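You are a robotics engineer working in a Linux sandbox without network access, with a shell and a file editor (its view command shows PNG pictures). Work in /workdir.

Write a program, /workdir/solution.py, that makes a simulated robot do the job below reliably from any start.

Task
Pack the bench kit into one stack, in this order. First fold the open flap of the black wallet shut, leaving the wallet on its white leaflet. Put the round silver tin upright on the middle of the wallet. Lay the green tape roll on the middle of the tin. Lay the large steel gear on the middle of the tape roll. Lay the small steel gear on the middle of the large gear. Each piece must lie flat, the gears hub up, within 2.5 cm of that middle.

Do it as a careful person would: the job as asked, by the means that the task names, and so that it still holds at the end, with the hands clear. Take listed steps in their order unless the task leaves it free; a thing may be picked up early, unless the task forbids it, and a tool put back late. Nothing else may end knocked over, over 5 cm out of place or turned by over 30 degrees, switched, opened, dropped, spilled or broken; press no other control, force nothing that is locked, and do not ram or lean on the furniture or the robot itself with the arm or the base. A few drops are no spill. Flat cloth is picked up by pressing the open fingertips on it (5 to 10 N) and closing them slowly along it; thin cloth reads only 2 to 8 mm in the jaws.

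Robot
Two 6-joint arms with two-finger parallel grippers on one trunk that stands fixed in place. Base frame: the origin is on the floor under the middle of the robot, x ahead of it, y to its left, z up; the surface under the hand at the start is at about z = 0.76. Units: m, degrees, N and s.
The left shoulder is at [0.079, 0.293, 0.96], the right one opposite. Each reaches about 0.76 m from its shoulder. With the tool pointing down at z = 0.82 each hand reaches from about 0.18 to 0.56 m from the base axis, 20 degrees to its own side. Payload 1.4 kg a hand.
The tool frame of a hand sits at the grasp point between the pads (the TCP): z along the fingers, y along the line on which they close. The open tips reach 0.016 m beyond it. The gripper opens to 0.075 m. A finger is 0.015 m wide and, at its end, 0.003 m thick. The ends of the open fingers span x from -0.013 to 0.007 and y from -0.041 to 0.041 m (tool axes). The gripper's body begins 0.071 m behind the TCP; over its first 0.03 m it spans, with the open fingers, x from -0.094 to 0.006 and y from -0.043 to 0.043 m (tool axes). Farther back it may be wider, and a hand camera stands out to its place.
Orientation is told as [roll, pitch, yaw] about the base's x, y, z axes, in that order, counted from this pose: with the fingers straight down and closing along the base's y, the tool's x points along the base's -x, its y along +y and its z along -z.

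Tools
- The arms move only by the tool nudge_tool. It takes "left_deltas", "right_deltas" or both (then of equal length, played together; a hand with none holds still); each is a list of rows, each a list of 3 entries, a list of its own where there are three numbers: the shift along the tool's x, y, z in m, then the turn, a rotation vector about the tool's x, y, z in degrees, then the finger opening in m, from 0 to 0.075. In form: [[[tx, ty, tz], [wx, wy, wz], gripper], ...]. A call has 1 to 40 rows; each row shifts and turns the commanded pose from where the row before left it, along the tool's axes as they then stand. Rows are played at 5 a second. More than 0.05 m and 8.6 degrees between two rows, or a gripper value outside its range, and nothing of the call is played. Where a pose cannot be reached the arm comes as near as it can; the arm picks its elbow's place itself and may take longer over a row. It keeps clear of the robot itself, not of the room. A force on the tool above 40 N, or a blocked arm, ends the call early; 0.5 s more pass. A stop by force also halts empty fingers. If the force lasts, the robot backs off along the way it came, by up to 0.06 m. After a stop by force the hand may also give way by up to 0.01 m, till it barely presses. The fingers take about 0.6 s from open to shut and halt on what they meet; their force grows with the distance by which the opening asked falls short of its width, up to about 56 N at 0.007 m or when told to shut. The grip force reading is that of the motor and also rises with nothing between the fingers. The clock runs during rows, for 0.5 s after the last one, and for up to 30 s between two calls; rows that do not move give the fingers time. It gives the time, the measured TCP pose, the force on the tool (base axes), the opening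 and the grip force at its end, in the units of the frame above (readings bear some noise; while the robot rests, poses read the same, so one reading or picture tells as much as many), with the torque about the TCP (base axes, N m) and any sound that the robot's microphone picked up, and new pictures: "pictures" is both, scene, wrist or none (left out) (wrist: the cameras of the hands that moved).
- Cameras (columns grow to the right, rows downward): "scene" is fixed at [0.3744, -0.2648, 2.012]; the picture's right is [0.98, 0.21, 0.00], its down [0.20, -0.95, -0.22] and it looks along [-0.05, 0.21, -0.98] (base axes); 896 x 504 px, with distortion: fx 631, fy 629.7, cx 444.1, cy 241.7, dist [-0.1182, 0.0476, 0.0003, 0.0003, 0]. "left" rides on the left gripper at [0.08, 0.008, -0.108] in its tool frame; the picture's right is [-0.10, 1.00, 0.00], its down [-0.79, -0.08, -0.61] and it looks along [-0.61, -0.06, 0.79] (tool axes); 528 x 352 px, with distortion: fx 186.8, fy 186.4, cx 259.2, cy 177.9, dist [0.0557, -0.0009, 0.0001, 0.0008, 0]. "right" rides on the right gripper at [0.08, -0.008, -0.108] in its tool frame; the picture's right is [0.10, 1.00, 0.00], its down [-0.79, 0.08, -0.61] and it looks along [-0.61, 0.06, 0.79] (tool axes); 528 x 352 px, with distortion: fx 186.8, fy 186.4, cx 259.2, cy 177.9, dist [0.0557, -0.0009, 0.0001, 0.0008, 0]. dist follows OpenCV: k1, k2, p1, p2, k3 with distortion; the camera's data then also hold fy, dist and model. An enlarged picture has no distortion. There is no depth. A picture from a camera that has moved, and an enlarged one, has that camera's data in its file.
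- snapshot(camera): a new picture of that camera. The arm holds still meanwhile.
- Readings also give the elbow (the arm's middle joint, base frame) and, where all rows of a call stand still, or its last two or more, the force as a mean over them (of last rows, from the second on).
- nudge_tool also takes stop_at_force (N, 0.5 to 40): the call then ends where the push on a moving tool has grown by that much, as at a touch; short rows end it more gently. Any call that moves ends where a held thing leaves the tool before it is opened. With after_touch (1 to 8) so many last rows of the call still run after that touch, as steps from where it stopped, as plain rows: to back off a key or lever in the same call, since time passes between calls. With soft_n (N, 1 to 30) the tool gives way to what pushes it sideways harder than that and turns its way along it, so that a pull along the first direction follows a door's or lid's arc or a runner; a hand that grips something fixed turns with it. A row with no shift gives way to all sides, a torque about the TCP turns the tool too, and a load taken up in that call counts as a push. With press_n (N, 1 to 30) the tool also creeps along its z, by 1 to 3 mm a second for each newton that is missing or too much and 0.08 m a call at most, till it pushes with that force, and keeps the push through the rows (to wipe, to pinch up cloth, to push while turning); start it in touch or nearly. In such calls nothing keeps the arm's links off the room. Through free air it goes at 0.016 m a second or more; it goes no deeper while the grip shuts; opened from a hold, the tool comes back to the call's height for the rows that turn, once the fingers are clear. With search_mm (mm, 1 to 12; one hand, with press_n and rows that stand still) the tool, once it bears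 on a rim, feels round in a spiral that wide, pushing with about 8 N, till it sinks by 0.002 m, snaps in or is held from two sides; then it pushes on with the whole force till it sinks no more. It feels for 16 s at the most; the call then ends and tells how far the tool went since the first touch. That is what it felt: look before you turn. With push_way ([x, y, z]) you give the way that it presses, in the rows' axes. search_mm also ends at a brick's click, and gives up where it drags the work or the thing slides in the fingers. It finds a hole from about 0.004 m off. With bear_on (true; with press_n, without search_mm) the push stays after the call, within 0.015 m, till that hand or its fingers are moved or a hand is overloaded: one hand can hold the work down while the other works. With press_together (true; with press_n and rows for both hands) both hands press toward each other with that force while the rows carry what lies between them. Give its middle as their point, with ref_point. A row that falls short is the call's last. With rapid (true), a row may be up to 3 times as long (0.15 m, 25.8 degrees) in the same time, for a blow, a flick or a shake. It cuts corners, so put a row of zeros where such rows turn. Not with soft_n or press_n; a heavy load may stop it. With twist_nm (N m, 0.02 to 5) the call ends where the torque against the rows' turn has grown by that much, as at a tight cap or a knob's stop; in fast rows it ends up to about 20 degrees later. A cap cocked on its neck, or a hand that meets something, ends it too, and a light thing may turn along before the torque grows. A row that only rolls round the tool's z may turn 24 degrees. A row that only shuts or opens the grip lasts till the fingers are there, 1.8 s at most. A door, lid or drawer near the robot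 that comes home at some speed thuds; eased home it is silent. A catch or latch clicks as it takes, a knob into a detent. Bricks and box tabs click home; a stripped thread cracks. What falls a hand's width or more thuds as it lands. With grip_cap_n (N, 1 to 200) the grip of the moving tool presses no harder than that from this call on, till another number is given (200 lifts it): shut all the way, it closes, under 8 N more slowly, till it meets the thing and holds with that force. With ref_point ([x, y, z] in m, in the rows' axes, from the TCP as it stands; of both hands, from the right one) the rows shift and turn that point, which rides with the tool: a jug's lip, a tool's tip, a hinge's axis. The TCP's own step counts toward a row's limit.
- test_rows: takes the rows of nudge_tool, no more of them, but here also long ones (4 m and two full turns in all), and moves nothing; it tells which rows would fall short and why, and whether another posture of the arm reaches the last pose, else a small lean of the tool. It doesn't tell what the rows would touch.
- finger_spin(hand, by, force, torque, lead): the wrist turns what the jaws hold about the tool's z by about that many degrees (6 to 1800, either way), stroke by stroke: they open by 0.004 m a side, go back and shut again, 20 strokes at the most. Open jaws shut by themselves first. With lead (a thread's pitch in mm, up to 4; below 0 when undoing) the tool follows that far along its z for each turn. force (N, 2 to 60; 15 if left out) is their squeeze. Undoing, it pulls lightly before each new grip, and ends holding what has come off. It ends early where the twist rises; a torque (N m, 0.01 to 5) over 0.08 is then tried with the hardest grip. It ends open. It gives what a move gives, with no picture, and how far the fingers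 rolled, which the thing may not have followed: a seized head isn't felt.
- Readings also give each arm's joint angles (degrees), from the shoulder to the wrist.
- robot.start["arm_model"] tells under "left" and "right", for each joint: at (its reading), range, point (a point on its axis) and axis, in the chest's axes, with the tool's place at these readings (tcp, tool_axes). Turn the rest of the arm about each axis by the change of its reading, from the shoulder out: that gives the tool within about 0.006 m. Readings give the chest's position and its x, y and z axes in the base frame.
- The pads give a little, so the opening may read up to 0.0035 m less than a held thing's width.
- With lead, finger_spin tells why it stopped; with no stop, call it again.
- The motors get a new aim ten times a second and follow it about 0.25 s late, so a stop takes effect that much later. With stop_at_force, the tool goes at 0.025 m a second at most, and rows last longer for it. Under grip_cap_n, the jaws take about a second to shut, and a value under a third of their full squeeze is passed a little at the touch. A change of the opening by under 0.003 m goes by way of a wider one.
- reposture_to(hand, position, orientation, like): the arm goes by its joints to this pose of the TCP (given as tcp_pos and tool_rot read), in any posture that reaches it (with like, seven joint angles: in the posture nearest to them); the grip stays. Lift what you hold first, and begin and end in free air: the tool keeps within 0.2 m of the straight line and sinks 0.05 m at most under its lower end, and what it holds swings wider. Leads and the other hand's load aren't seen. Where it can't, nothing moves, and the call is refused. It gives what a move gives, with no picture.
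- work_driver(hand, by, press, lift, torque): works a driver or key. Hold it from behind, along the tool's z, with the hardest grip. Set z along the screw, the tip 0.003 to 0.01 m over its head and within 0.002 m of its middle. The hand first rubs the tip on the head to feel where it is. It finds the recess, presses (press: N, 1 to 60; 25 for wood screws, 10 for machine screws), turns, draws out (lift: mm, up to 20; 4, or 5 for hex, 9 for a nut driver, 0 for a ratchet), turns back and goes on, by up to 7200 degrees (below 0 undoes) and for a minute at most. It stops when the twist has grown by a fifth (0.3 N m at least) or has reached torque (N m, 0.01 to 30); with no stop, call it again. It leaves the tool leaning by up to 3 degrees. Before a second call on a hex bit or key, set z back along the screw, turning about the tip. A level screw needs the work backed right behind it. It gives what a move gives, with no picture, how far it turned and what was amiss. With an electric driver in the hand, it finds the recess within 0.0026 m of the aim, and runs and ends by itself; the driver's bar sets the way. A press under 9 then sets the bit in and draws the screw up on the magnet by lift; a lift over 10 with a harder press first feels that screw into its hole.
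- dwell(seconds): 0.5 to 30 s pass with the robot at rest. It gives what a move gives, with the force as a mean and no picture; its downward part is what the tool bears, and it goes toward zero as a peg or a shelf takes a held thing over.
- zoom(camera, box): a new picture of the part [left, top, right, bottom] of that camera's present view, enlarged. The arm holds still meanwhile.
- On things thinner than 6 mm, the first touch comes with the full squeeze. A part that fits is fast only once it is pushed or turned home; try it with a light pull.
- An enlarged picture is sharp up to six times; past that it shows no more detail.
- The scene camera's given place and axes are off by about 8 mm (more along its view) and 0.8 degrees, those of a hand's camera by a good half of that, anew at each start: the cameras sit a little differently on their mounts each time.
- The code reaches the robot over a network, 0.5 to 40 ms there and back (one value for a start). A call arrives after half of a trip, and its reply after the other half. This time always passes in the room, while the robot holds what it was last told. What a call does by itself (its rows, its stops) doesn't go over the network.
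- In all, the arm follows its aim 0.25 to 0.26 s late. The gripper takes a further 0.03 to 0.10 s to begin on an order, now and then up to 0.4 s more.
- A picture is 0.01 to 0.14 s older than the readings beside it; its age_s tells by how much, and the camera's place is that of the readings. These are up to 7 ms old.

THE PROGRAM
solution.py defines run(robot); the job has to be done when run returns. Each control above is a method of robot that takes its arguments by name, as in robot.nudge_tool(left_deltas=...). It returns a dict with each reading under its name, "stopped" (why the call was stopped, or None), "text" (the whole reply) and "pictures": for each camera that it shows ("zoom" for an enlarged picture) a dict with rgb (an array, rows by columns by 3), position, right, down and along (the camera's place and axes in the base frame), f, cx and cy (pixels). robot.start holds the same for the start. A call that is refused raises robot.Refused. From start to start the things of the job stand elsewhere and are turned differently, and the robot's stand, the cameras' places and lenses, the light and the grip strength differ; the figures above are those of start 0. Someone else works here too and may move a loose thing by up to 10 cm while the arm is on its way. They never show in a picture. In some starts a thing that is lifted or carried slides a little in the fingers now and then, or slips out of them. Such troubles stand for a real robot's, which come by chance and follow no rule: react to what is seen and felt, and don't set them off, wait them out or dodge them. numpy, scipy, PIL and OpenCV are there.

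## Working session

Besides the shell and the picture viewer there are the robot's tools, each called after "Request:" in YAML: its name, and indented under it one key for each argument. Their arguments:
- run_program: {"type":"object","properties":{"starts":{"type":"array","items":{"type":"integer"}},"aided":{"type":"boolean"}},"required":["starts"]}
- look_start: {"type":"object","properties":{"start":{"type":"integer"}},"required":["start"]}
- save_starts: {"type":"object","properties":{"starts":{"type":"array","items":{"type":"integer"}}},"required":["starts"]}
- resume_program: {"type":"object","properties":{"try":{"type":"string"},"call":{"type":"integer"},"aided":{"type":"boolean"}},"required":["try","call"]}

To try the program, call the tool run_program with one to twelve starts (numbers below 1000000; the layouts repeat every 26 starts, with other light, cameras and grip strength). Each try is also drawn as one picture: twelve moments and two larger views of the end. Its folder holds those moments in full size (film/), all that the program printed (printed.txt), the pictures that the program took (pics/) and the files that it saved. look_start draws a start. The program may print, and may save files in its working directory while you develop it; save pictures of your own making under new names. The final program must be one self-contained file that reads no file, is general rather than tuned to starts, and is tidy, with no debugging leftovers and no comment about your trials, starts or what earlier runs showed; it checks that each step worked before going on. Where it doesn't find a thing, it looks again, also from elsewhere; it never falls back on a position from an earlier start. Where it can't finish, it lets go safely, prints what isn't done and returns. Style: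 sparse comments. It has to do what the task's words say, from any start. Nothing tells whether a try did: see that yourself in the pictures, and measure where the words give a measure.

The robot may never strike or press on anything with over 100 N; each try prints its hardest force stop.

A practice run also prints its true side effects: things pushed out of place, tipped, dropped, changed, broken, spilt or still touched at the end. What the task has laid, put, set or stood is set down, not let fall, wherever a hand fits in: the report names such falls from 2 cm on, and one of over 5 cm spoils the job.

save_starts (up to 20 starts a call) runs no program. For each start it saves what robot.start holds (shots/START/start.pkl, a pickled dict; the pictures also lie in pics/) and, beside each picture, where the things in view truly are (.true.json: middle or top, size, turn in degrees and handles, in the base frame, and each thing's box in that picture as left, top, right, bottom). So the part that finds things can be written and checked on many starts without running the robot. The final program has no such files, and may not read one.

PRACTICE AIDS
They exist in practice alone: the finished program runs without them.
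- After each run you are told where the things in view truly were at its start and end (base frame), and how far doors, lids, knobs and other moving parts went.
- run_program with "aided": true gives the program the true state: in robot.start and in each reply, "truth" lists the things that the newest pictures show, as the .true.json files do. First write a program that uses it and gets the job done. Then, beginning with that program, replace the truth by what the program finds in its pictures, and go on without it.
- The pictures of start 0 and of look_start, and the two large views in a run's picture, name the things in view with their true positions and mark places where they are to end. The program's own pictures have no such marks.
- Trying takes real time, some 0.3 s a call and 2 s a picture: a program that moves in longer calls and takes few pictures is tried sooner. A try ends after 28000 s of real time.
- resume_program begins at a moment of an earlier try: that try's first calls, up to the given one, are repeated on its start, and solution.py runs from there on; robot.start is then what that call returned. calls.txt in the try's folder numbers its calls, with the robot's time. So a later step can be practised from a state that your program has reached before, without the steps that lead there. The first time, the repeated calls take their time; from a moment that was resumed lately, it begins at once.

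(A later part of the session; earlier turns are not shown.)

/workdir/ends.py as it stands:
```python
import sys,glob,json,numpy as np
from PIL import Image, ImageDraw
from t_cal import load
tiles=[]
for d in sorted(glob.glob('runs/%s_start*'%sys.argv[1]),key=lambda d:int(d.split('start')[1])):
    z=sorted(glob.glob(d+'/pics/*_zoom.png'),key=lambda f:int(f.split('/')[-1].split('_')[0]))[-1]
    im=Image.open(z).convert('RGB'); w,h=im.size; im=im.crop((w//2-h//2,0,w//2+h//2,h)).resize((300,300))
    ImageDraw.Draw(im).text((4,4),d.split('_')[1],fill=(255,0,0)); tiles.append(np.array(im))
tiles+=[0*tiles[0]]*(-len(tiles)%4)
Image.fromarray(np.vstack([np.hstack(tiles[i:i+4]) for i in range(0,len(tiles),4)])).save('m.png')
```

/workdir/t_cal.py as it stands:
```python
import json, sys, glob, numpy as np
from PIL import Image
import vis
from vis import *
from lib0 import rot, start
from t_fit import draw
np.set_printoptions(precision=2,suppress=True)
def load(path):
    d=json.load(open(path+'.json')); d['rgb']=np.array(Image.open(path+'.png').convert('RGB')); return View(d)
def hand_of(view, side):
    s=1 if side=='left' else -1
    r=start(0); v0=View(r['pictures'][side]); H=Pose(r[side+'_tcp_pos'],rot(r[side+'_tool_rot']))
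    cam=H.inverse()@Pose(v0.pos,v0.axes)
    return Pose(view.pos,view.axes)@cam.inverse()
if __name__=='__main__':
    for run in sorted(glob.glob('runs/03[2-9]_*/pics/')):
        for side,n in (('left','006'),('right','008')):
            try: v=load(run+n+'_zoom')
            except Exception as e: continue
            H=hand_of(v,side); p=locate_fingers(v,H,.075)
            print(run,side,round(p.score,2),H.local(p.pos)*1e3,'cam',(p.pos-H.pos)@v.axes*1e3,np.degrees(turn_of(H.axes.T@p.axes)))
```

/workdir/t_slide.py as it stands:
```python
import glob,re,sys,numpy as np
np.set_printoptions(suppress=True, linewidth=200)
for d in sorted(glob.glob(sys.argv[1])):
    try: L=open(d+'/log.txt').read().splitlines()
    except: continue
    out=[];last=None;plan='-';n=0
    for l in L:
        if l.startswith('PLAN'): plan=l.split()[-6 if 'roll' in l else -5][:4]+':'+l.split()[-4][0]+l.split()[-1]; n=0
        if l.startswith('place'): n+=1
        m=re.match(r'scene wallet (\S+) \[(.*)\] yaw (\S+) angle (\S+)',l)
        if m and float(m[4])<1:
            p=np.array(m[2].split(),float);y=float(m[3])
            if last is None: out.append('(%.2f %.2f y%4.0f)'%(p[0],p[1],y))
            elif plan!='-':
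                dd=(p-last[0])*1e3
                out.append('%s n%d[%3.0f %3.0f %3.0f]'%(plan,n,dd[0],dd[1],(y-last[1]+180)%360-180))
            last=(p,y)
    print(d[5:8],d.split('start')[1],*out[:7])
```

```bash
cd /workdir && grep -E "FAILED|STOP" runs/051*/log.txt | head -40; python3 t_slide.py 'runs/051*' 2>&1 | tail -30; python3 ends.py 051
```

```text
runs/051_start110/log.txt:STOP 268.3 0.0747
runs/051_start110/log.txt:FAILED the left arm did not get through (held back)
runs/051_start150/log.txt:FAILED the small gear has moved
runs/051_start164/log.txt:FAILED the green tape roll has moved
051 110 (0.45 0.47 y  71) tin:l15 n0[  0   0   0] tin:l18 n3[  0   0  -0] tape:l27 n3[  0   0   0] gear:l24 n3[  0   1  -0] gear:l12 n3[  0   1   0]
051 114 (0.50 -0.05 y-171) tin:r33 n3[ -1  -1   0] tape:r30 n3[  0   0   0] gear:r36 n3[ -1   1  -0] gear:r36 n3[  0   0  -0]
051 145 (0.62 0.05 y  75) tin:l45 n5[ -1  -1   1] tape:r42 n3[  0   0   0] gear:r45 n3[  0   1   1] gear:r42 n3[ -1   0   0]
051 150 (0.66 0.01 y -23) tin:l42 n3[  0  -1  -0] tape:l42 n3[  0   0   0] gear:r48 n3[  2   0   1] gear:l45 n0[  0   0   0] gear:l42 n3[  0   0   1]
051 157 (0.66 -0.02 y -98) tin:l48 n3[ -1  -1   0] tape:l48 n3[  0   0   0] gear:r36 n0[  0   0   0] gear:l50 n3[  0  -1  -0] gear:l48 n3[  0  -1  -0]
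051 163 (0.62 0.03 y  69) tin:l45 n3[  1   2  -0] tape:r42 n3[  0   0   0] gear:r42 n3[  0   0   0] gear:r42 n3[  0   1   0]
051 164 (0.48 -0.13 y -80) tin:l30 n5[  1   9  -3] tape:r24 n0[  0   0   0] tape:r15 n3[  0   0   0] gear:r24 n3[  0  -1   0] gear:r24 n3[  0   0  -1]
051 165 (0.64 -0.11 y -77) tin:r42 n2[ -1  -1   0] tape:r39 n3[  0   0  -0] gear:r42 n3[  0   0   0] gear:r42 n3[  0   0   0]
051 166 (0.52 -0.03 y-167) tin:l42 n3[  0   0   0] tape:r30 n3[  0   0  -0] gear:r39 n3[ -1   0  -0] gear:r39 n3[ -1  -1   0]
051 167 (0.57 0.10 y  68) tin:l30 n3[  3  -1   0] tape:l33 n3[  0   0  -0] gear:r42 n3[  0   1   0] gear:l33 n3[ -1   2   1]
051 168 (0.48 -0.02 y -57) tin:l12 n3[  1  -1   0] tape:r24 n3[  0  -1   0] gear:r39 n3[  1   0   1] gear:l21 n3[  1   0   1]
051 169 (0.55 0.01 y 103) tin:r36 n3[  2   1  -1] tape:r48 n3[  0   0   0] gear:r39 n3[  0   0  -0] gear:r36 n3[  0   0   0]
```

View /workdir/m.png

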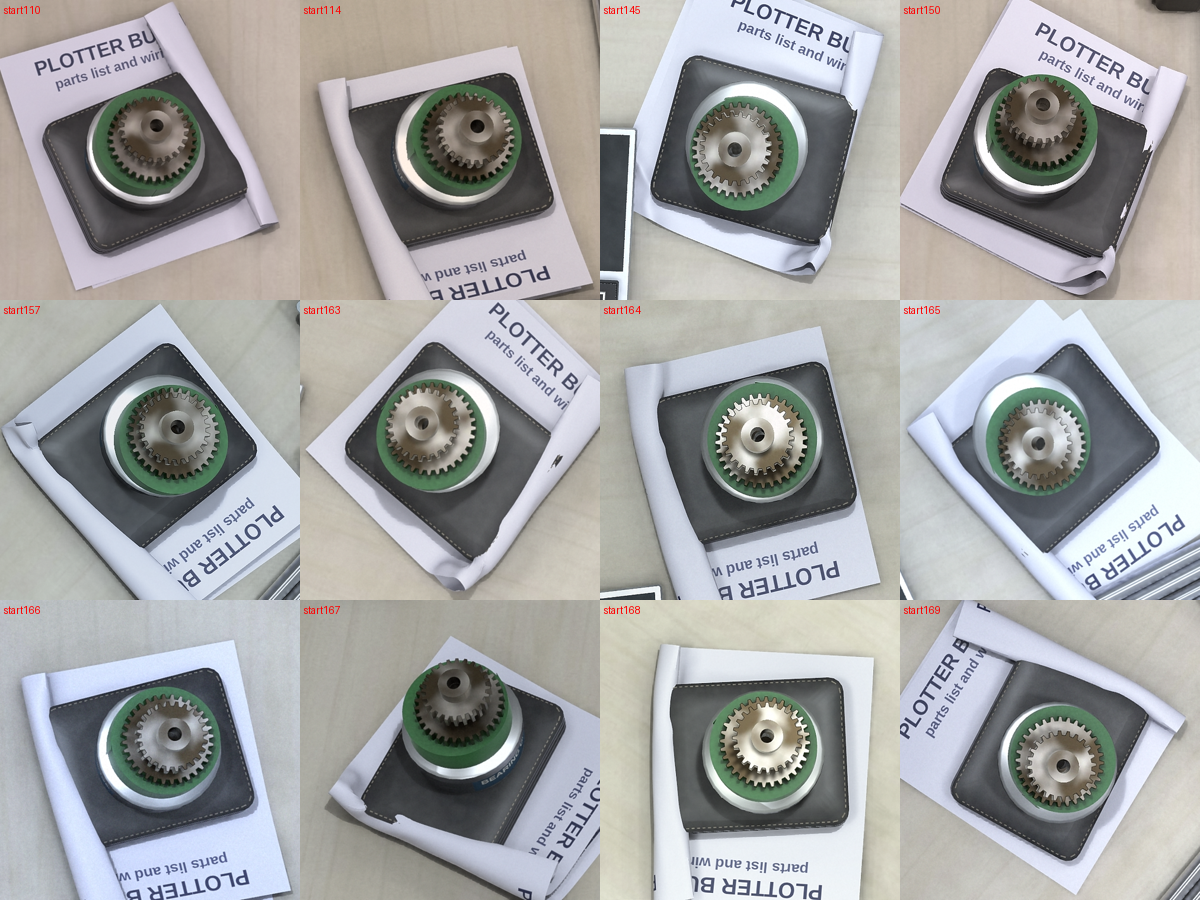

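```bash
cd /workdir && for f in vis srch wal arm fold eyes task; do cp $f.py old/${f}_ctx13.py; done; cat build.py; python3 build.py /workdir/built.py; wc built.py; awk 'length>130' built.py | wc -l; awk '{ if (length>m) m=length } END {print m}' built.py
```

```text
import re, ast, sys
HEAD = '''"""Folds the wallet shut, then stacks the tin, the tape roll and both gears on it.

Things are found by fitting edge models to the scene picture, and measured again with the
camera of the hand that is about to touch them. Lengths are in metres.
"""
from contextlib import suppress
from copy import copy
from functools import cached_property
from itertools import chain, product

import cv2
import numpy as np
from scipy.ndimage import gaussian_filter1d
from scipy.spatial import cKDTree
from scipy.spatial.transform import Rotation

'''
parts=[]
for m in 'vis srch wal arm fold eyes task'.split():
    lines=[l for l in open(f'/workdir/{m}.py').read().splitlines() if not l.rstrip().endswith('#D') and not re.match(r'(from|import) ',l)]
    parts.append('\n'.join(lines).strip('\n'))
text=HEAD+'\n\n\n'.join(parts)+'\n'
text=re.sub(r'\n{4,}','\n\n\n',text)
tree=ast.parse(text)
names=[n.id for n in ast.walk(tree) if isinstance(n,ast.Name) and isinstance(n.ctx,ast.Load)]+[n.attr for n in ast.walk(tree) if isinstance(n,ast.Attribute) and isinstance(n.ctx,ast.Load)]
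for n in ast.walk(tree):
    if isinstance(n,(ast.FunctionDef,ast.ClassDef)) and n.name not in names and not n.name.startswith('__'): print('unused def',n.name)
    if isinstance(n,ast.Name) and isinstance(n.ctx,ast.Store) and n.id not in names and n.id!='_': print('unused name',n.id,n.lineno)
    if isinstance(n,ast.Attribute) and isinstance(n.ctx,ast.Store) and n.attr not in names: print('unused attr',n.attr,n.lineno)
    if isinstance(n,ast.ExceptHandler) and n.name and not any(isinstance(k,ast.Name) and k.id==n.name for k in ast.walk(n)): print('unused exc',n.lineno)
for w in ('log','peek','record','fail'):
    if w in [n.id for n in ast.walk(tree) if isinstance(n,ast.Name)]: print('debug left:',w)
for i,l in enumerate(text.splitlines(),1):
    if len(l)>125: print('long',i,len(l))
open(sys.argv[1] if len(sys.argv)>1 else '/workdir/built.py','w').write(text)
print(len(text.splitlines()),'lines')
long 1339 127
1903 lines
 1903 11792 95006 built.py
0
127
```

```bash
cd /workdir && sed -n 1,620p built.py
```

```text
"""Folds the wallet shut, then stacks the tin, the tape roll and both gears on it.

Things are found by fitting edge models to the scene picture, and measured again with the
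camera of the hand that is about to touch them. Lengths are in metres.
"""
from contextlib import suppress
from copy import copy
from functools import cached_property
from itertools import chain, product

import cv2
import numpy as np
from scipy.ndimage import gaussian_filter1d
from scipy.spatial import cKDTree
from scipy.spatial.transform import Rotation

UP = np.array([0.0, 0.0, 1.0])
TABLE = 0.76


def turn(vector):
    return cv2.Rodrigues(np.asarray(vector, float))[0]


def turn_of(matrix):
    return Rotation.from_matrix(matrix).as_rotvec()


def unit(v):
    return v / np.linalg.norm(v, axis=-1, keepdims=True)


def righting(a, b):
    """The least turn that takes one direction to another."""
    axis = np.cross(a, b)
    return axis * np.arctan2(np.linalg.norm(axis), a @ b) / max(np.linalg.norm(axis), 1e-9)


def blur(image, sigma):
    return cv2.GaussianBlur(image, (0, 0), sigma)


def sample(image, uv):
    uv = np.asarray(uv, np.float32)
    if not uv.size:
        return np.zeros(uv.shape[:-1] + image.shape[2:], image.dtype)
    flat = uv if uv.ndim == 3 else uv[None]
    values = cv2.remap(image, flat[..., 0], flat[..., 1], cv2.INTER_LINEAR)
    return values if uv.ndim == 3 else values[0]


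def edge_field(rgb, sigma=0.9):
    """Edge direction at each pixel as a doubled-angle vector, weighted by local contrast."""
    image = blur(np.log(rgb.astype(np.float32) + 24), sigma)
    gx, gy = cv2.Sobel(image, -1, 1, 0, scale=0.125), cv2.Sobel(image, -1, 0, 1, scale=0.125)
    xx, yy, xy = (blur((a * b).sum(2), sigma) for a, b in ((gx, gx), (gy, gy), (gx, gy)))
    energy = xx + yy
    noise = np.percentile(energy[energy > 0][::7], 25) if energy.any() else 1.0
    level = blur(energy, 3 * sigma) + 0.5 * energy + 8 * noise
    return np.dstack([xx - yy, 2 * xy]) / level[..., None]


def doubled(normal):
    return np.stack([normal[..., 0] ** 2 - normal[..., 1] ** 2, 2 * normal[..., 0] * normal[..., 1]], -1)


class View:
    def __init__(self, picture):
        self.rgb = picture["rgb"]
        self.pos = np.array(picture["position"], float)
        axes = np.array([picture[k] for k in ("right", "down", "along")], float).T
        self.axes = Rotation.from_matrix(axes).as_matrix()
        self.f = np.array([picture["f"], picture.get("fy", picture["f"])], float)
        self.centre = np.array([picture["cx"], picture["cy"]], float)
        self.dist = np.array(picture.get("dist", np.zeros(5)), float)
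        self.size = np.array(self.rgb.shape[1::-1])
        self.tint = np.median(self.rgb[::8, ::8].reshape(-1, 3), 0) + 8.0
        self.mask = np.zeros(self.rgb.shape[:2], np.uint8)

    @cached_property
    def edges(self):
        return edge_field(self.rgb)

    def cover(self, *clouds):
        """Leave out of all fits what lies behind these convex things."""
        for points in clouds:
            cv2.fillConvexPoly(self.mask, cv2.convexHull(self.project(points).round().astype(np.int32)), 1)

    def depth(self, points):
        return (points - self.pos) @ self.axes[:, 2]

    def pixel(self, point):
        """Size of a pixel at that point, in metres."""
        return self.depth(point) / self.f[0]

    def project(self, points):
        local = (points - self.pos) @ self.axes
        z = np.maximum(local[..., 2], 1e-4)
        x, y = np.clip(local[..., 0] / z, -3, 3), np.clip(local[..., 1] / z, -3, 3)
        k1, k2, p1, p2, k3 = self.dist
        r = x * x + y * y
        gain = 1 + r * (k1 + r * (k2 + r * k3))
        u = x * gain + 2 * p1 * x * y + p2 * (r + 2 * x * x)
        v = y * gain + p1 * (r + 2 * y * y) + 2 * p2 * x * y
        return np.stack([u, v], -1) * self.f + self.centre

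    def middle(self):
        """The point of the bench in the middle of the picture."""
        ray = self.axes @ [*(self.size / 2 - self.centre) / self.f, 1]
        return self.pos + ray * (TABLE - self.pos[2]) / ray[2]

    def inside(self, uv, margin=2):
        return np.all((uv > margin) & (uv < self.size - 1 - margin), -1)


class Plan:
    """A picture redrawn on the plane through a centre that faces up, or some other way."""

    def __init__(self, view, centre, half, step, normal=UP):
        self.view, self.step, self.normal, self.level = view, step, normal, centre @ normal
        first = np.array([1.0, 0, 0]) if normal is UP else unit(np.cross(view.axes[:, 1], normal))
        self.basis = np.array([first, np.cross(normal, first)])
        self.origin = self.basis @ centre - half
        grid = np.dstack(np.meshgrid(*(self.origin[:, None] + step * np.arange(int(2 * half / step)))))
        uv = view.project(grid @ self.basis + self.level * normal)
        shrink = step / view.pixel(centre)
        source = blur(view.rgb, 0.4 * shrink) if shrink > 1.5 else view.rgb
        self.rgb, self.valid = sample(source, uv), view.inside(uv, 1)
        self.rgb[~self.valid] = 0
        self.covered = sample(view.mask, uv) > 0

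    def edges(self, sigma=0.8):
        inner = cv2.erode(self.valid.astype(np.uint8), np.ones((7, 7), np.uint8))
        return edge_field(self.rgb, sigma) * (inner * ~self.covered)[..., None]

    def scale(self, points):
        """How much larger things at those points are drawn than they are."""
        return (self.level - self.view.pos @ self.normal) / ((points - self.view.pos) @ self.normal)

    def project(self, points):
        met = self.view.pos + (points - self.view.pos) * self.scale(points)[..., None]
        return (met @ self.basis.T - self.origin) / self.step


def polyline(corners, spacing=0.001):
    """Points along the segments between the corners, with their directions."""
    points, ways = [], []
    for a, b in zip(corners[:-1], corners[1:]):
        a, b = np.array(a, float), np.array(b, float)
        count = max(1, round(np.linalg.norm(b - a) / spacing))
        points.append(a + (b - a) * ((np.arange(count) + 0.5) / count)[:, None])
        ways.append(np.tile(unit(b - a), (count, 1)))
    return np.hstack([np.vstack(points), np.vstack(ways)])


def circle(radius, z, spacing=0.001):
    a = np.linspace(0, 2 * np.pi, int(2 * np.pi * radius / spacing), endpoint=False)
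    return np.c_[radius * np.cos(a), radius * np.sin(a), 0 * a + z, -np.sin(a), np.cos(a), 0 * a]


def behind(points, eye, radius, low, high):
    """Which points an upright cylinder about the origin hides from the eye."""
    ray = eye - points
    a = (ray[:, :2] ** 2).sum(1) + 1e-12
    b = (ray[:, :2] * points[:, :2]).sum(1) / a
    square = b * b - ((points[:, :2] ** 2).sum(1) - radius ** 2) / a
    root = np.sqrt(np.maximum(square, 0))
    rise = np.where(np.abs(ray[:, 2]) < 1e-9, 1e-9, ray[:, 2])
    t0, t1 = (low - points[:, 2]) / rise, (high - points[:, 2]) / rise
    enter = np.maximum.reduce([-b - root, np.minimum(t0, t1), 0 * a])
    leave = np.minimum.reduce([-b + root, np.maximum(t0, t1), 0 * a + 1])
    return (square > 0) & (leave > enter)


class Piece:
    """A round thing: cylinders (radius, low, high), further circles (radius, z) and maybe teeth."""

    def __init__(self, name, solids, rings, teeth=0):
        self.name, self.solids, self.teeth = name, solids, teeth
        self.radius, self.height = max(s[0] for s in solids), solids[-1][2]
        self.face = max(s[2] for s in solids if s[0] == self.radius)
        lines = [circle(r, z) for r, z in rings]
        self.walls = solids
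        self.hulls = [np.vstack([circle(r + 0.0005, z, 0.004)[:, :3] for z in (low - 0.0005, high + 0.0005)])
                      for r, low, high in solids]
        if teeth:
            tip, root = self.radius, self.radius - 0.0027
            self.solids, self.walls = [(root, 0, self.face)] + solids[1:], solids[1:]
            angle = 2 * np.pi / teeth * (np.arange(teeth)[:, None] + [-0.29, -0.13, 0.13, 0.29]).ravel()
            radius = np.tile([root, tip, tip, root], teeth)
            corners = np.c_[radius * np.cos(angle), radius * np.sin(angle), 0 * angle]
            ring = np.vstack([corners, corners[:1]])
            lines.append(polyline(ring + self.face * UP, 0.0014))
            self.skirt = np.vstack([polyline([c, c + self.face * UP], 0.003) for c in corners[radius == tip]]
                                   + [polyline(corners[i + 1:i + 3]) for i in range(0, len(corners), 4)])
        self.lines = np.vstack(lines)

    def outline(self, eye):
        """The edges that show from the eye, as rows of point and direction in the piece's frame."""
        lines = [self.lines]
        away, bearing = np.hypot(*eye[:2]), np.arctan2(eye[1], eye[0])
        for radius, low, high in self.walls:
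            if away > max(1.5 * radius, 0.3 * abs(eye[2])):
                for a in bearing + np.arccos(radius / away) * np.array([-1, 1]):
                    foot = radius * np.array([np.cos(a), np.sin(a), 0])
                    lines.append(polyline([foot + low * UP, foot + high * UP]))
        if self.teeth:
            facing = (unit(self.skirt[:, :2]) * unit(eye - self.skirt[:, :3])[:, :2]).sum(1)
            lines.append(self.skirt[facing > 0.25])
        lines = np.vstack(lines)
        hidden = [behind(lines[:, :3], eye, r - 0.0003, low + 0.0003, high - 0.0003) for r, low, high in self.solids]
        return lines[~np.any(hidden, 0)]


def gear(name, radius, teeth):
    return Piece(name, [(radius, 0, 0.008), (0.009, 0.008, 0.016)],
                 [(0.009, 0.016), (0.004, 0.016), (0.009, 0.008)], teeth)


TIN = Piece("silver tin", [(0.0345, 0, 0.02), (0.036, 0.02, 0.0277)],
            [(0.0343, 0), (0.0345, 0.0025), (0.036, 0.02), (0.0358, 0.0277)])
TAPE = Piece("green tape roll", [(0.031, 0, 0.019)],
             [(0.031, 0), (0.031, 0.019), (0.0203, 0.019), (0.0173, 0.019)])
LARGE = gear("large gear", 0.026, 32)
SMALL = gear("small gear", 0.02, 24)
PIECES = (TIN, TAPE, LARGE, SMALL)


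class Pose:
    def __init__(self, pos, axes=np.eye(3), score=0.0):
        self.pos, self.axes, self.score = np.array(pos, float), np.array(axes, float), score

    def apply(self, points):
        return points @ self.axes.T + self.pos

    def local(self, points):
        return (points - self.pos) @ self.axes

    def __matmul__(self, other):
        return Pose(self.apply(other.pos), self.axes @ other.axes, other.score)

    def inverse(self):
        return Pose(-self.pos @ self.axes, self.axes.T)


def drawn(shape, pose, view, canvas):
    """A shape's edges as points in space, places on the canvas and normals there."""
    lines = shape.outline(pose.local(view.pos))
    points = pose.apply(lines[:, :3])
    uv = canvas.project(points)
    along = canvas.project(points + 1e-4 * lines[:, 3:] @ pose.axes.T) - uv
    length = np.linalg.norm(along, axis=1)
    keep = length > 0.2 * length.sum() / max(len(length), 1)
    if canvas is view:
        keep &= sample(view.mask, uv) == 0
    normal = along[keep, ::-1] * [-1, 1] / length[keep, None]
    return points[keep], uv[keep], normal


def edge_score(shape, pose, view):
    _, uv, normal = drawn(shape, pose, view, view)
    keep = view.inside(uv)
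    if keep.sum() < 30:
        return 0.0
    steps = np.linspace(-1, 1, 3)[None, :, None] * max(0.7, 0.00025 / view.pixel(pose.pos))
    field = sample(view.edges, uv[keep, None] + steps * normal[keep, None])
    match = (field * doubled(normal[keep])[:, None]).sum(2).max(1)
    return float(np.clip(match, 0, 0.7).mean() / 0.7 * min(1, keep.mean() / 0.7))


def refine(shape, pose, view, prior, spread, reaches=(2.0, 1.5, 1.0, 0.7, 0.5, 0.4, 0.4)):
    """Pull a pose onto the picture's edges; prior and spread (m and rad) hold what they leave free.

    A seventh spread lets the shape's hinge bend as well.
    """
    pose, hinged = Pose(pose.pos, pose.axes), len(spread) > 6
    for reach in reaches:
        points, uv, normal = drawn(shape, pose, view, view)
        keep = view.inside(uv)
        if keep.sum() < 30:
            return Pose(pose.pos, pose.axes)
        points, uv, normal = points[keep], uv[keep], normal[keep]
        pixel = view.pixel(pose.pos)
        span = max(1.2, reach * 0.001 / pixel)
        steps = np.linspace(-2 * span, 2 * span, 25)
        field = sample(view.edges, uv[:, None] + steps[None, :, None] * normal[:, None])
        match = np.maximum((field * doubled(normal)[:, None]).sum(2), 0)
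        peak = (match[:, 1:-1] >= match[:, :-2]) & (match[:, 1:-1] > match[:, 2:])
        merit = peak * match[:, 1:-1] * np.exp(-0.5 * (steps[1:-1] / span) ** 2)
        index, rows = merit.argmax(1) + 1, np.arange(len(uv))
        a, b, c = (match[rows, index + k] for k in (-1, 0, 1))
        gap = steps[index] + (steps[1] - steps[0]) * np.clip((a - c) / (2 * (a - 2 * b + c) - 1e-9), -1, 1)
        weight = np.minimum(b, 0.7) ** 2 * (merit.max(1) > 0.05)
        pull = np.stack([((view.project(points + 1e-5 * e) - uv) * normal).sum(1) / 1e-5 for e in np.eye(3)], 1)
        slope = np.hstack([pull, np.cross(points - pose.pos, pull)])
        off = np.r_[pose.pos - prior.pos, turn_of(pose.axes @ prior.axes.T)]
        if hinged:
            slope, off = np.c_[slope, slope[:, 3:] @ pose.axes[:, 1] * shape.swings(pose.local(points))], np.r_[off, 0]
        step, stiffness = np.zeros(len(spread)), np.diag(1 / np.square(spread))
        for _ in range(3):
            if hinged and step[6] < -np.radians(shape.angle):
                stiffness[6, 6], off[6] = 1e10, np.radians(shape.angle)
            w = weight / (1 + ((gap - slope @ step) / (0.5 * span)) ** 2) / (1.5 * span) ** 2
            step = np.linalg.solve(slope.T * w @ slope + stiffness, slope.T @ (w * gap) - stiffness @ off)
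        pose = Pose(pose.pos + step[:3], turn(step[3:6]) @ pose.axes)
        if hinged:
            shape.bend(np.degrees(step[6]))
    pose.score = edge_score(shape, pose, view)
    return pose


def match_map(shape, pose, plan, field):
    """How well the shape's edges fit at every shift in a plan, and the shift of its first cell."""
    _, uv, normal = drawn(shape, pose, plan.view, plan)
    if len(uv) < 30 or np.ptp(uv, axis=0).max() > 2 * len(field):
        return np.zeros(field.shape[:2], np.float32), np.zeros(2)
    low = np.floor(uv.min(0))
    cell = np.round(uv - low).astype(int)
    stencil = np.zeros((*(cell.max(0)[::-1] + 1), 2), np.float32)
    np.add.at(stencil, (cell[:, 1], cell[:, 0]), doubled(normal) / len(uv))
    half = np.array(stencil.shape[1::-1]) // 2
    fit = sum(cv2.filter2D(field[..., k], -1, stencil[..., k], borderType=cv2.BORDER_CONSTANT) for k in (0, 1))
    return fit, -(low + half) * plan.step


def peaks(fit, count, gap):
    top = (fit == cv2.dilate(fit, np.ones((2 * gap + 1,) * 2, np.uint8))) & (fit > 0)
    rows, columns = np.nonzero(top)
    order = np.argsort(-fit[rows, columns])[:count]
    return [(fit[rows[i], columns[i]], np.array([columns[i], rows[i]])) for i in order]


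def matches(shape, pose, plan, field, within, count, gap):
    """The best shifts of a pose within some distance, as pairs of fit and shifted pose."""
    fit, first = match_map(shape, pose, plan, field)
    x, y = (first[:, None] + np.arange(len(fit)) * plan.step) / plan.scale(pose.pos)
    fit[np.hypot(x, y[:, None]) > within] = 0
    return [(value, Pose(pose.pos + [x[i], y[j]] @ plan.basis, pose.axes)) for value, (i, j) in peaks(fit, count, gap)]


def locate(piece, view, guess, within, lean=0.0, rise=0.0, keep=6):
    """Best pose of a piece within some distance of a guess whose lean and height are that unsure."""
    centre = guess.apply(piece.face * UP)
    sight = unit(centre - view.pos)
    level = within > 1.5 * rise and sight[2] < -0.35
    step = 0.0004 if piece.teeth and view.depth(centre) > 0.6 else 0.0007
    plan = Plan(view, centre, within + piece.radius + 0.012, step, UP if level else -sight)
    field = blur(plan.edges(), 0.8)
    across = unit(np.cross(UP, sight))
    rings = 0 if lean < 0.025 else int(np.ceil(lean / 0.12))
    leans = [np.array([a, b]) * lean / (rings + 0.4) for a, b in product(range(-rings, rings + 1), repeat=2)
             if a * a + b * b <= rings * rings + 1 and (b == 0 or lean > 0.1)]
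    span = rise if level else within
    found = []
    for depth in np.linspace(-span, span, 1 + 2 * round(span / 0.006)) if span > 0.003 else (0,):
        middle = centre + sight * depth / (sight @ plan.normal)
        for (a, b), phase in product(leans, np.arange(4) / 4 / piece.teeth if piece.teeth else (0,)):
            axes = turn(a * across + b * np.cross(across, UP)) @ guess.axes @ turn(2 * np.pi * phase * UP)
            pose = Pose(middle - axes[:, 2] * piece.face, axes)
            found += matches(piece, pose, plan, field, 1.2 * within, 2, 4)
    found.sort(key=lambda item: -item[0])
    spread = [0.05, 0.05, max(rise, 0.0003), max(lean, 0.002), max(lean, 0.002), 1.0]
    short, long = (1.0, 0.8, 0.7, 0.6, 0.5, 0.4, 0.4), (3.0, 2.0, 1.5, 1.2, 1.0, 0.7, 0.5, 0.4, 0.4)
    schedules = [short] if piece.teeth else [short, long]
    fits = [refine(piece, pose, view, guess, spread, reaches) for _, pose in found[:keep] for reaches in schedules]
    if piece.teeth:
        for best in sorted(fits, key=lambda pose: -pose.score)[:2]:
            spun = [best @ Pose([0, 0, 0], turn(k * np.pi / 2 / piece.teeth * UP)) for k in range(4)]
            fits += [refine(piece, pose, view, guess, spread, short) for pose in spun]
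    return max(fits, key=lambda pose: pose.score, default=Pose(guess.pos, guess.axes))


FINGER = np.array([[-28, 0, -16], [-4.2, 0, 16], [6.5, 0.3, 15.3], [7, 2.5, 15.3], [7, 6.4, -9], [7, 14.7, -30]]) / 1000


class Fingers:
    """Both fingers' outline as a hand camera sees it, in the tool frame."""

    def __init__(self, width):
        edge = FINGER + [0, width / 2, 0]
        self.lines = np.vstack([polyline(edge * [1, side, 1], 0.0007) for side in (-1, 1)])

    def outline(self, eye):
        return self.lines


def locate_fingers(view, hand, width):
    shape = Fingers(width)
    field = blur(view.edges, max(1.0, 0.0006 / view.pixel(hand.pos)))
    grid = np.arange(-0.016, 0.0161, 0.001)
    shifts = np.array([[a, b, 0] for a in grid for b in grid]) @ view.axes.T
    found = []
    for depth in np.arange(-0.027, 0.0271, 0.003):
        pose = Pose(hand.pos + depth * view.axes[:, 2], hand.axes)
        points, _, normal = drawn(shape, pose, view, view)
        fit = (sample(field, view.project(points + shifts[:, None])) * doubled(normal)).sum(2).mean(1)
        found.append((fit.max(), Pose(pose.pos + shifts[fit.argmax()], pose.axes)))
    found.sort(key=lambda item: -item[0])
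    spread = [0.008] * 3 + [0.005] * 3
    fits = [refine(shape, pose, view, hand, spread, (1.0, 0.7, 0.5, 0.4, 0.4)) for _, pose in found[:3]]
    return max(fits, key=lambda pose: pose.score)


class Rim:
    """The circles that a piece shows from straight above."""

    def __init__(self, piece):
        radii = [piece.radius - 0.002, 0.004] if piece.teeth else [piece.radius]
        self.lines = np.vstack([circle(radius, piece.face) for radius in radii])

    def outline(self, eye):
        return self.lines


def toothiness(piece, pose, view):
    """How purely the brightness round the rim swings at the pitch of the gear's teeth, from 0 to 1."""
    a = np.linspace(0, 2 * np.pi, 8 * piece.teeth, endpoint=False)
    rim = np.c_[np.cos(a), np.sin(a), 0 * a] * (piece.radius - 0.0016) + piece.face * UP
    shifts = np.array([[x, y, 0] for x in range(-2, 3) for y in range(-2, 3)]) * 0.0007
    light = np.log(sample(view.rgb, view.project(pose.apply(rim + shifts[:, None]))).mean(2) + 16)
    light -= gaussian_filter1d(light, 8, mode="wrap")
    swing = np.abs(gaussian_filter1d(light * np.exp(1j * piece.teeth * a), 12, mode="wrap"))
    return float((swing ** 2 * 2 / (gaussian_filter1d(light ** 2, 12, mode="wrap") + 0.001)).mean(1).max())


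def is_green(pose, view):
    uv = view.project(pose.apply(circle(0.026, TAPE.face)[:, :3]))
    red, green, blue = (np.median(sample(view.rgb, uv), 0) + 8.0) / view.tint
    return green > 1.15 * max(red, blue)


def sightings(piece, view, centre, half, count=3):
    """The likeliest poses of an upright piece in a square about the centre, the best first."""
    plan = Plan(view, centre + piece.face * UP, half, 0.0013 if piece.teeth else 0.001)
    fit, first = match_map(Rim(piece), Pose(centre), plan, blur(plan.edges(1.2), 0.7))
    poses = [Pose(centre + [*(first + cell * plan.step), 0]) for _, cell in peaks(fit, 60, 4)]
    if piece.teeth:
        for pose in poses:
            pose.score = toothiness(piece, pose, view)
        for pose in sorted(poses, key=lambda pose: -pose.score)[:count + 1]:
            fitted = locate(piece, view, pose, 0.006, 0.01, 0.006, keep=3)
            teeth = toothiness(piece, fitted, view)
            if teeth > pose.score:
                pose.pos, pose.score = fitted.pos, teeth
    else:
        poses = [pose for pose in poses if is_green(pose, view) == (piece is TAPE)]
        poses = [locate(piece, view, pose, 0.005, 0.01, 0.006, keep=2) for pose in poses[:count]]
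    return sorted(poses, key=lambda pose: -pose.score)[:count]


LENGTH, HALF_WIDTH, THICK = 0.108, 0.044, 0.0095
PIVOT = 0.011
MIDDLE = np.array([-0.055, 0, THICK])


def flap_frame(angle):
    """The flap's frame in the hinge's: x from the hinge to the free edge, z out of the outer face."""
    return Pose([0, 0, 0], turn([0, np.radians(angle), 0]) @ np.diag([-1, -1, 1]))


def slab_rim(corner=0.01):
    a = np.linspace(0, np.pi / 2, 5)
    arc = np.c_[LENGTH - corner + corner * np.sin(a), HALF_WIDTH - corner + corner * np.cos(a), 0 * a]
    half = np.vstack([[0.014, HALF_WIDTH, 0], arc])
    return polyline(np.vstack([half, half[::-1] * [1, -1, 1]]), 0.0015)


def through_slab(points, eye, slack):
    ray = np.where(np.abs(eye - points) < 1e-9, 1e-9, eye - points)
    low, high = np.array([0, -HALF_WIDTH, 0]), np.array([LENGTH, HALF_WIDTH, THICK])
    t0, t1 = (low - slack - points) / ray, (high + slack - points) / ray
    return np.minimum(np.maximum(t0, t1).min(1), 1) > np.maximum(np.minimum(t0, t1).max(1), 0)


class Wallet:
    """The wallet's silhouette in the frame of its hinge, where x points away from the base."""
    rim = slab_rim()
    face = np.array([[r, y, THICK / 2] for r in np.linspace(0.028, 0.098, 10) for y in np.linspace(-0.035, 0.035, 10)])

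    def __init__(self, angle):
        self.angle = angle
        self.bend(0)

    def bend(self, by):
        self.angle = float(np.clip(self.angle + by, 0, 175))
        self.slabs = [Pose([0, 0, -THICK], flap_frame(0).axes), flap_frame(self.angle)]

    @staticmethod
    def swings(points):
        return (points[:, 2] > 0) | (points[:, 0] > 0.005)

    def outline(self, eye):
        parts = []
        for slab, other, slack in ((*self.slabs, 0.0005), (*self.slabs[::-1], -0.0007)):
            local = slab.local(eye)
            facing = (np.cross(UP, self.rim[:, 3:]) * (local - self.rim[:, :3])).sum(1) > 0
            upper = facing != (local[2] > THICK / 2)
            points = slab.apply(self.rim[:, :3] + np.where(upper, THICK - 0.001, 0.001)[:, None] * UP)
            ways = self.rim[:, 3:] @ slab.axes.T * np.sign(local[2] - THICK / 2)
            apart = ~through_slab(other.local(points + 10 * (points - eye)), other.local(eye), slack)
            shown = np.cumsum(np.linalg.norm(np.cross(ways, unit(points - eye)), axis=1))
            parts.append(np.hstack([points, ways])[apart & (np.diff(np.floor(shown), prepend=0) > 0)])
        return np.vstack(parts)


def brightness(view, uv):
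    return np.log(sample(view.rgb, uv).mean(-1) + 8)


def rate_wallet(shape, pose, view, bare):
    """Score a fit by its edges and, if it is bare, its dark inside; the merit also counts the outline's length."""
    _, uv, normal = drawn(shape, pose, view, view)
    keep = view.inside(uv, 6)
    faces = view.project(pose.apply(np.vstack([slab.apply(shape.face) for slab in shape.slabs])))
    faces = faces[view.inside(faces) & bare]
    pose.angle, pose.merit = shape.angle, 0.0
    if keep.sum() < 30:
        pose.score = 0.0
        return pose
    step = normal[keep] * max(2.0, 0.002 / view.pixel(pose.pos))
    inner, outer = (brightness(view, uv[keep] + k * step) for k in (1, -1))
    pale = (brightness(view, faces) > np.percentile(outer, 75) - 0.3).mean() if len(faces) else 0.0
    pose.score = (pose.score + np.clip((outer - inner) / 0.4, -1, 1).mean()) / 2 - pale
    pose.merit = max(pose.score - 0.45, 0.01 * pose.score) * keep.sum() / 160
    return pose


def unshadowed(view, guess):
    """The view with the brown shadows on the bench lightened, so that they do not pass for grey leather."""
    colour = blur(np.log(view.rgb + np.float32(6)), 1.4)
    warmth = colour[..., 0] - colour[..., 2]
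    uv = view.project(guess.apply(Wallet(0).slabs[0].apply(Wallet.face)))
    uv = uv[view.inside(uv)]
    if len(uv) < 20:
        return view
    light = sample(colour.mean(2), uv)
    own = np.median(sample(warmth, uv)[light <= np.median(light)])
    view = copy(view)
    lift = np.clip((warmth - own - 0.055) / 0.12, 0, 1)[..., None]
    view.rgb = (view.rgb + lift * np.maximum(3 * np.exp(light.min()) + 20 - view.rgb, 0)).clip(0, 255).astype(np.uint8)
    view.edges = edge_field(view.rgb)
    return view


def fit_wallet(view, guess, angles, within, spread, keep=4):
    """The hinge pose near a guess, with the flap's angle, that explains the most outline.

    A single angle is taken as known, and things may then lie on the wallet.
    """
    bare = len(angles) > 1
    view, spread = (unshadowed(view, guess), spread) if bare else (view, spread[:6])
    sight, level = unit(guess.pos - view.pos), spread[2] < 0.003
    plan = Plan(view, guess.pos, within + (0.14 if level else 0.18), 0.0015, UP if level else -sight)
    field = blur(plan.edges(), 1.0)
    found = []
    depths = [0] if level else np.linspace(-0.014, 0.014, 3) if bare or within < 0.01 else np.linspace(-0.033, 0.033, 7)
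    for angle, roll, depth in product(angles, (0, -0.07, 0.07), depths):
        shape, pose = Wallet(angle), Pose(guess.pos + depth * plan.normal, turn(roll * plan.normal) @ guess.axes)
        length = view.inside(drawn(shape, pose, view, view)[1]).sum()
        for value, match in matches(shape, pose, plan, field, within, 1 if level and len(angles) > 3 else 3, 3):
            pan = righting(sight, unit(match.pos - view.pos)) * (0 if level else 0.7)
            found.append((value * length ** 0.7, angle, Pose(match.pos, turn(pan) @ pose.axes)))
    found.sort(key=lambda item: -item[0])
    starts = found[:keep]
    for group in range(6):
        starts += [item for item in found[keep:] if item[1] // 30 == group][:1 + keep // 10]
    fits = [rate_wallet(Wallet(0), Pose(guess.pos, guess.axes), view, bare)] * (not starts)
    for _, angle, pose in starts:
        shape = Wallet(angle)
        pose = refine(shape, pose, view, guess, spread, (5, 4, 3, 2.5, 2, 1.5, 1.2, 1, 0.8))
        fits.append(rate_wallet(shape, pose, view, bare))
    return max(fits, key=lambda pose: pose.merit)


def paperiness(rgb, view):
    """From 0 to 1: how much a colour is bluer than the wooden bench without being much darker."""
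    colour = np.log((rgb + 8.0) / view.tint).astype(np.float32)
    return np.clip(np.minimum((colour[..., 2] - colour[..., 0]) / 0.14, (colour[..., 0] + 0.45) / 0.2), 0, 1)


def wallet_guesses(view, count=6):
    """Hinge poses of the wallet-sized dark patches with a paper-white surround, all ways round."""
    plan = Plan(view, np.array([0.5, 0.0, TABLE + PIVOT]), 0.66, 0.003)
    paper = paperiness(plan.rgb, view)
    light = np.log(np.where(plan.valid, plan.rgb.mean(2) + 8, view.tint.mean())).astype(np.float32)
    x, y = np.meshgrid(*[np.arange(-28, 29) * plan.step] * 2)
    fits, yaws = [], np.radians(np.arange(0, 180, 7.5))
    for yaw in yaws:
        along, across = x * np.cos(yaw) + y * np.sin(yaw), y * np.cos(yaw) - x * np.sin(yaw)
        inner = (np.abs(along) < 0.053) & (np.abs(across) < 0.042)
        rim = (np.abs(along) < 0.063) & (np.abs(across) < 0.053) & ~inner
        inner, rim = (mask / np.float32(mask.sum()) for mask in (inner, rim))
        fits.append(np.clip(cv2.filter2D(light, -1, rim - inner), 0, 0.8) * (0.2 + cv2.filter2D(paper, -1, rim)))
    best, guesses = np.argmax(fits, 0), []
    for _, cell in peaks(np.max(fits, 0), count, 8):
        for yaw in yaws[best[cell[1], cell[0]]] + np.arange(4) * np.pi / 2:
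            axes = turn(yaw * UP)
            guesses.append(Pose(np.r_[plan.origin + cell * plan.step, TABLE + PIVOT] + 0.053 * axes[:, 0], axes))
    return guesses


def on_paper(pose, view):
    """How much the ground beside the base looks like the leaflet, which stands well out on one side."""
    strips = np.array([[[x, y, -0.009] for x in np.arange(-0.1, -0.015, 0.003)] for y in (0.051, 0.062, 0.072, 0.082)])
    sides = [paperiness(sample(view.rgb, view.project(pose.apply(strips * [1, side, 1]))), view) for side in (-1, 1)]
    return float(np.mean([side[0] for side in sides]) + max(side[1:].mean() for side in sides)) / 2


DOWN = np.diag([-1.0, 1.0, -1.0])
OPEN = 0.075
CLEAR = TABLE + 0.235
PARK = np.radians([-70, 5, 92, 62, 90, 0])
STICK = np.radians([0.2, 0, 0.34, 0.2, 0.22, 0.18])
CREEP = 0.1


class Failed(Exception):
    """A step did not work out."""
```

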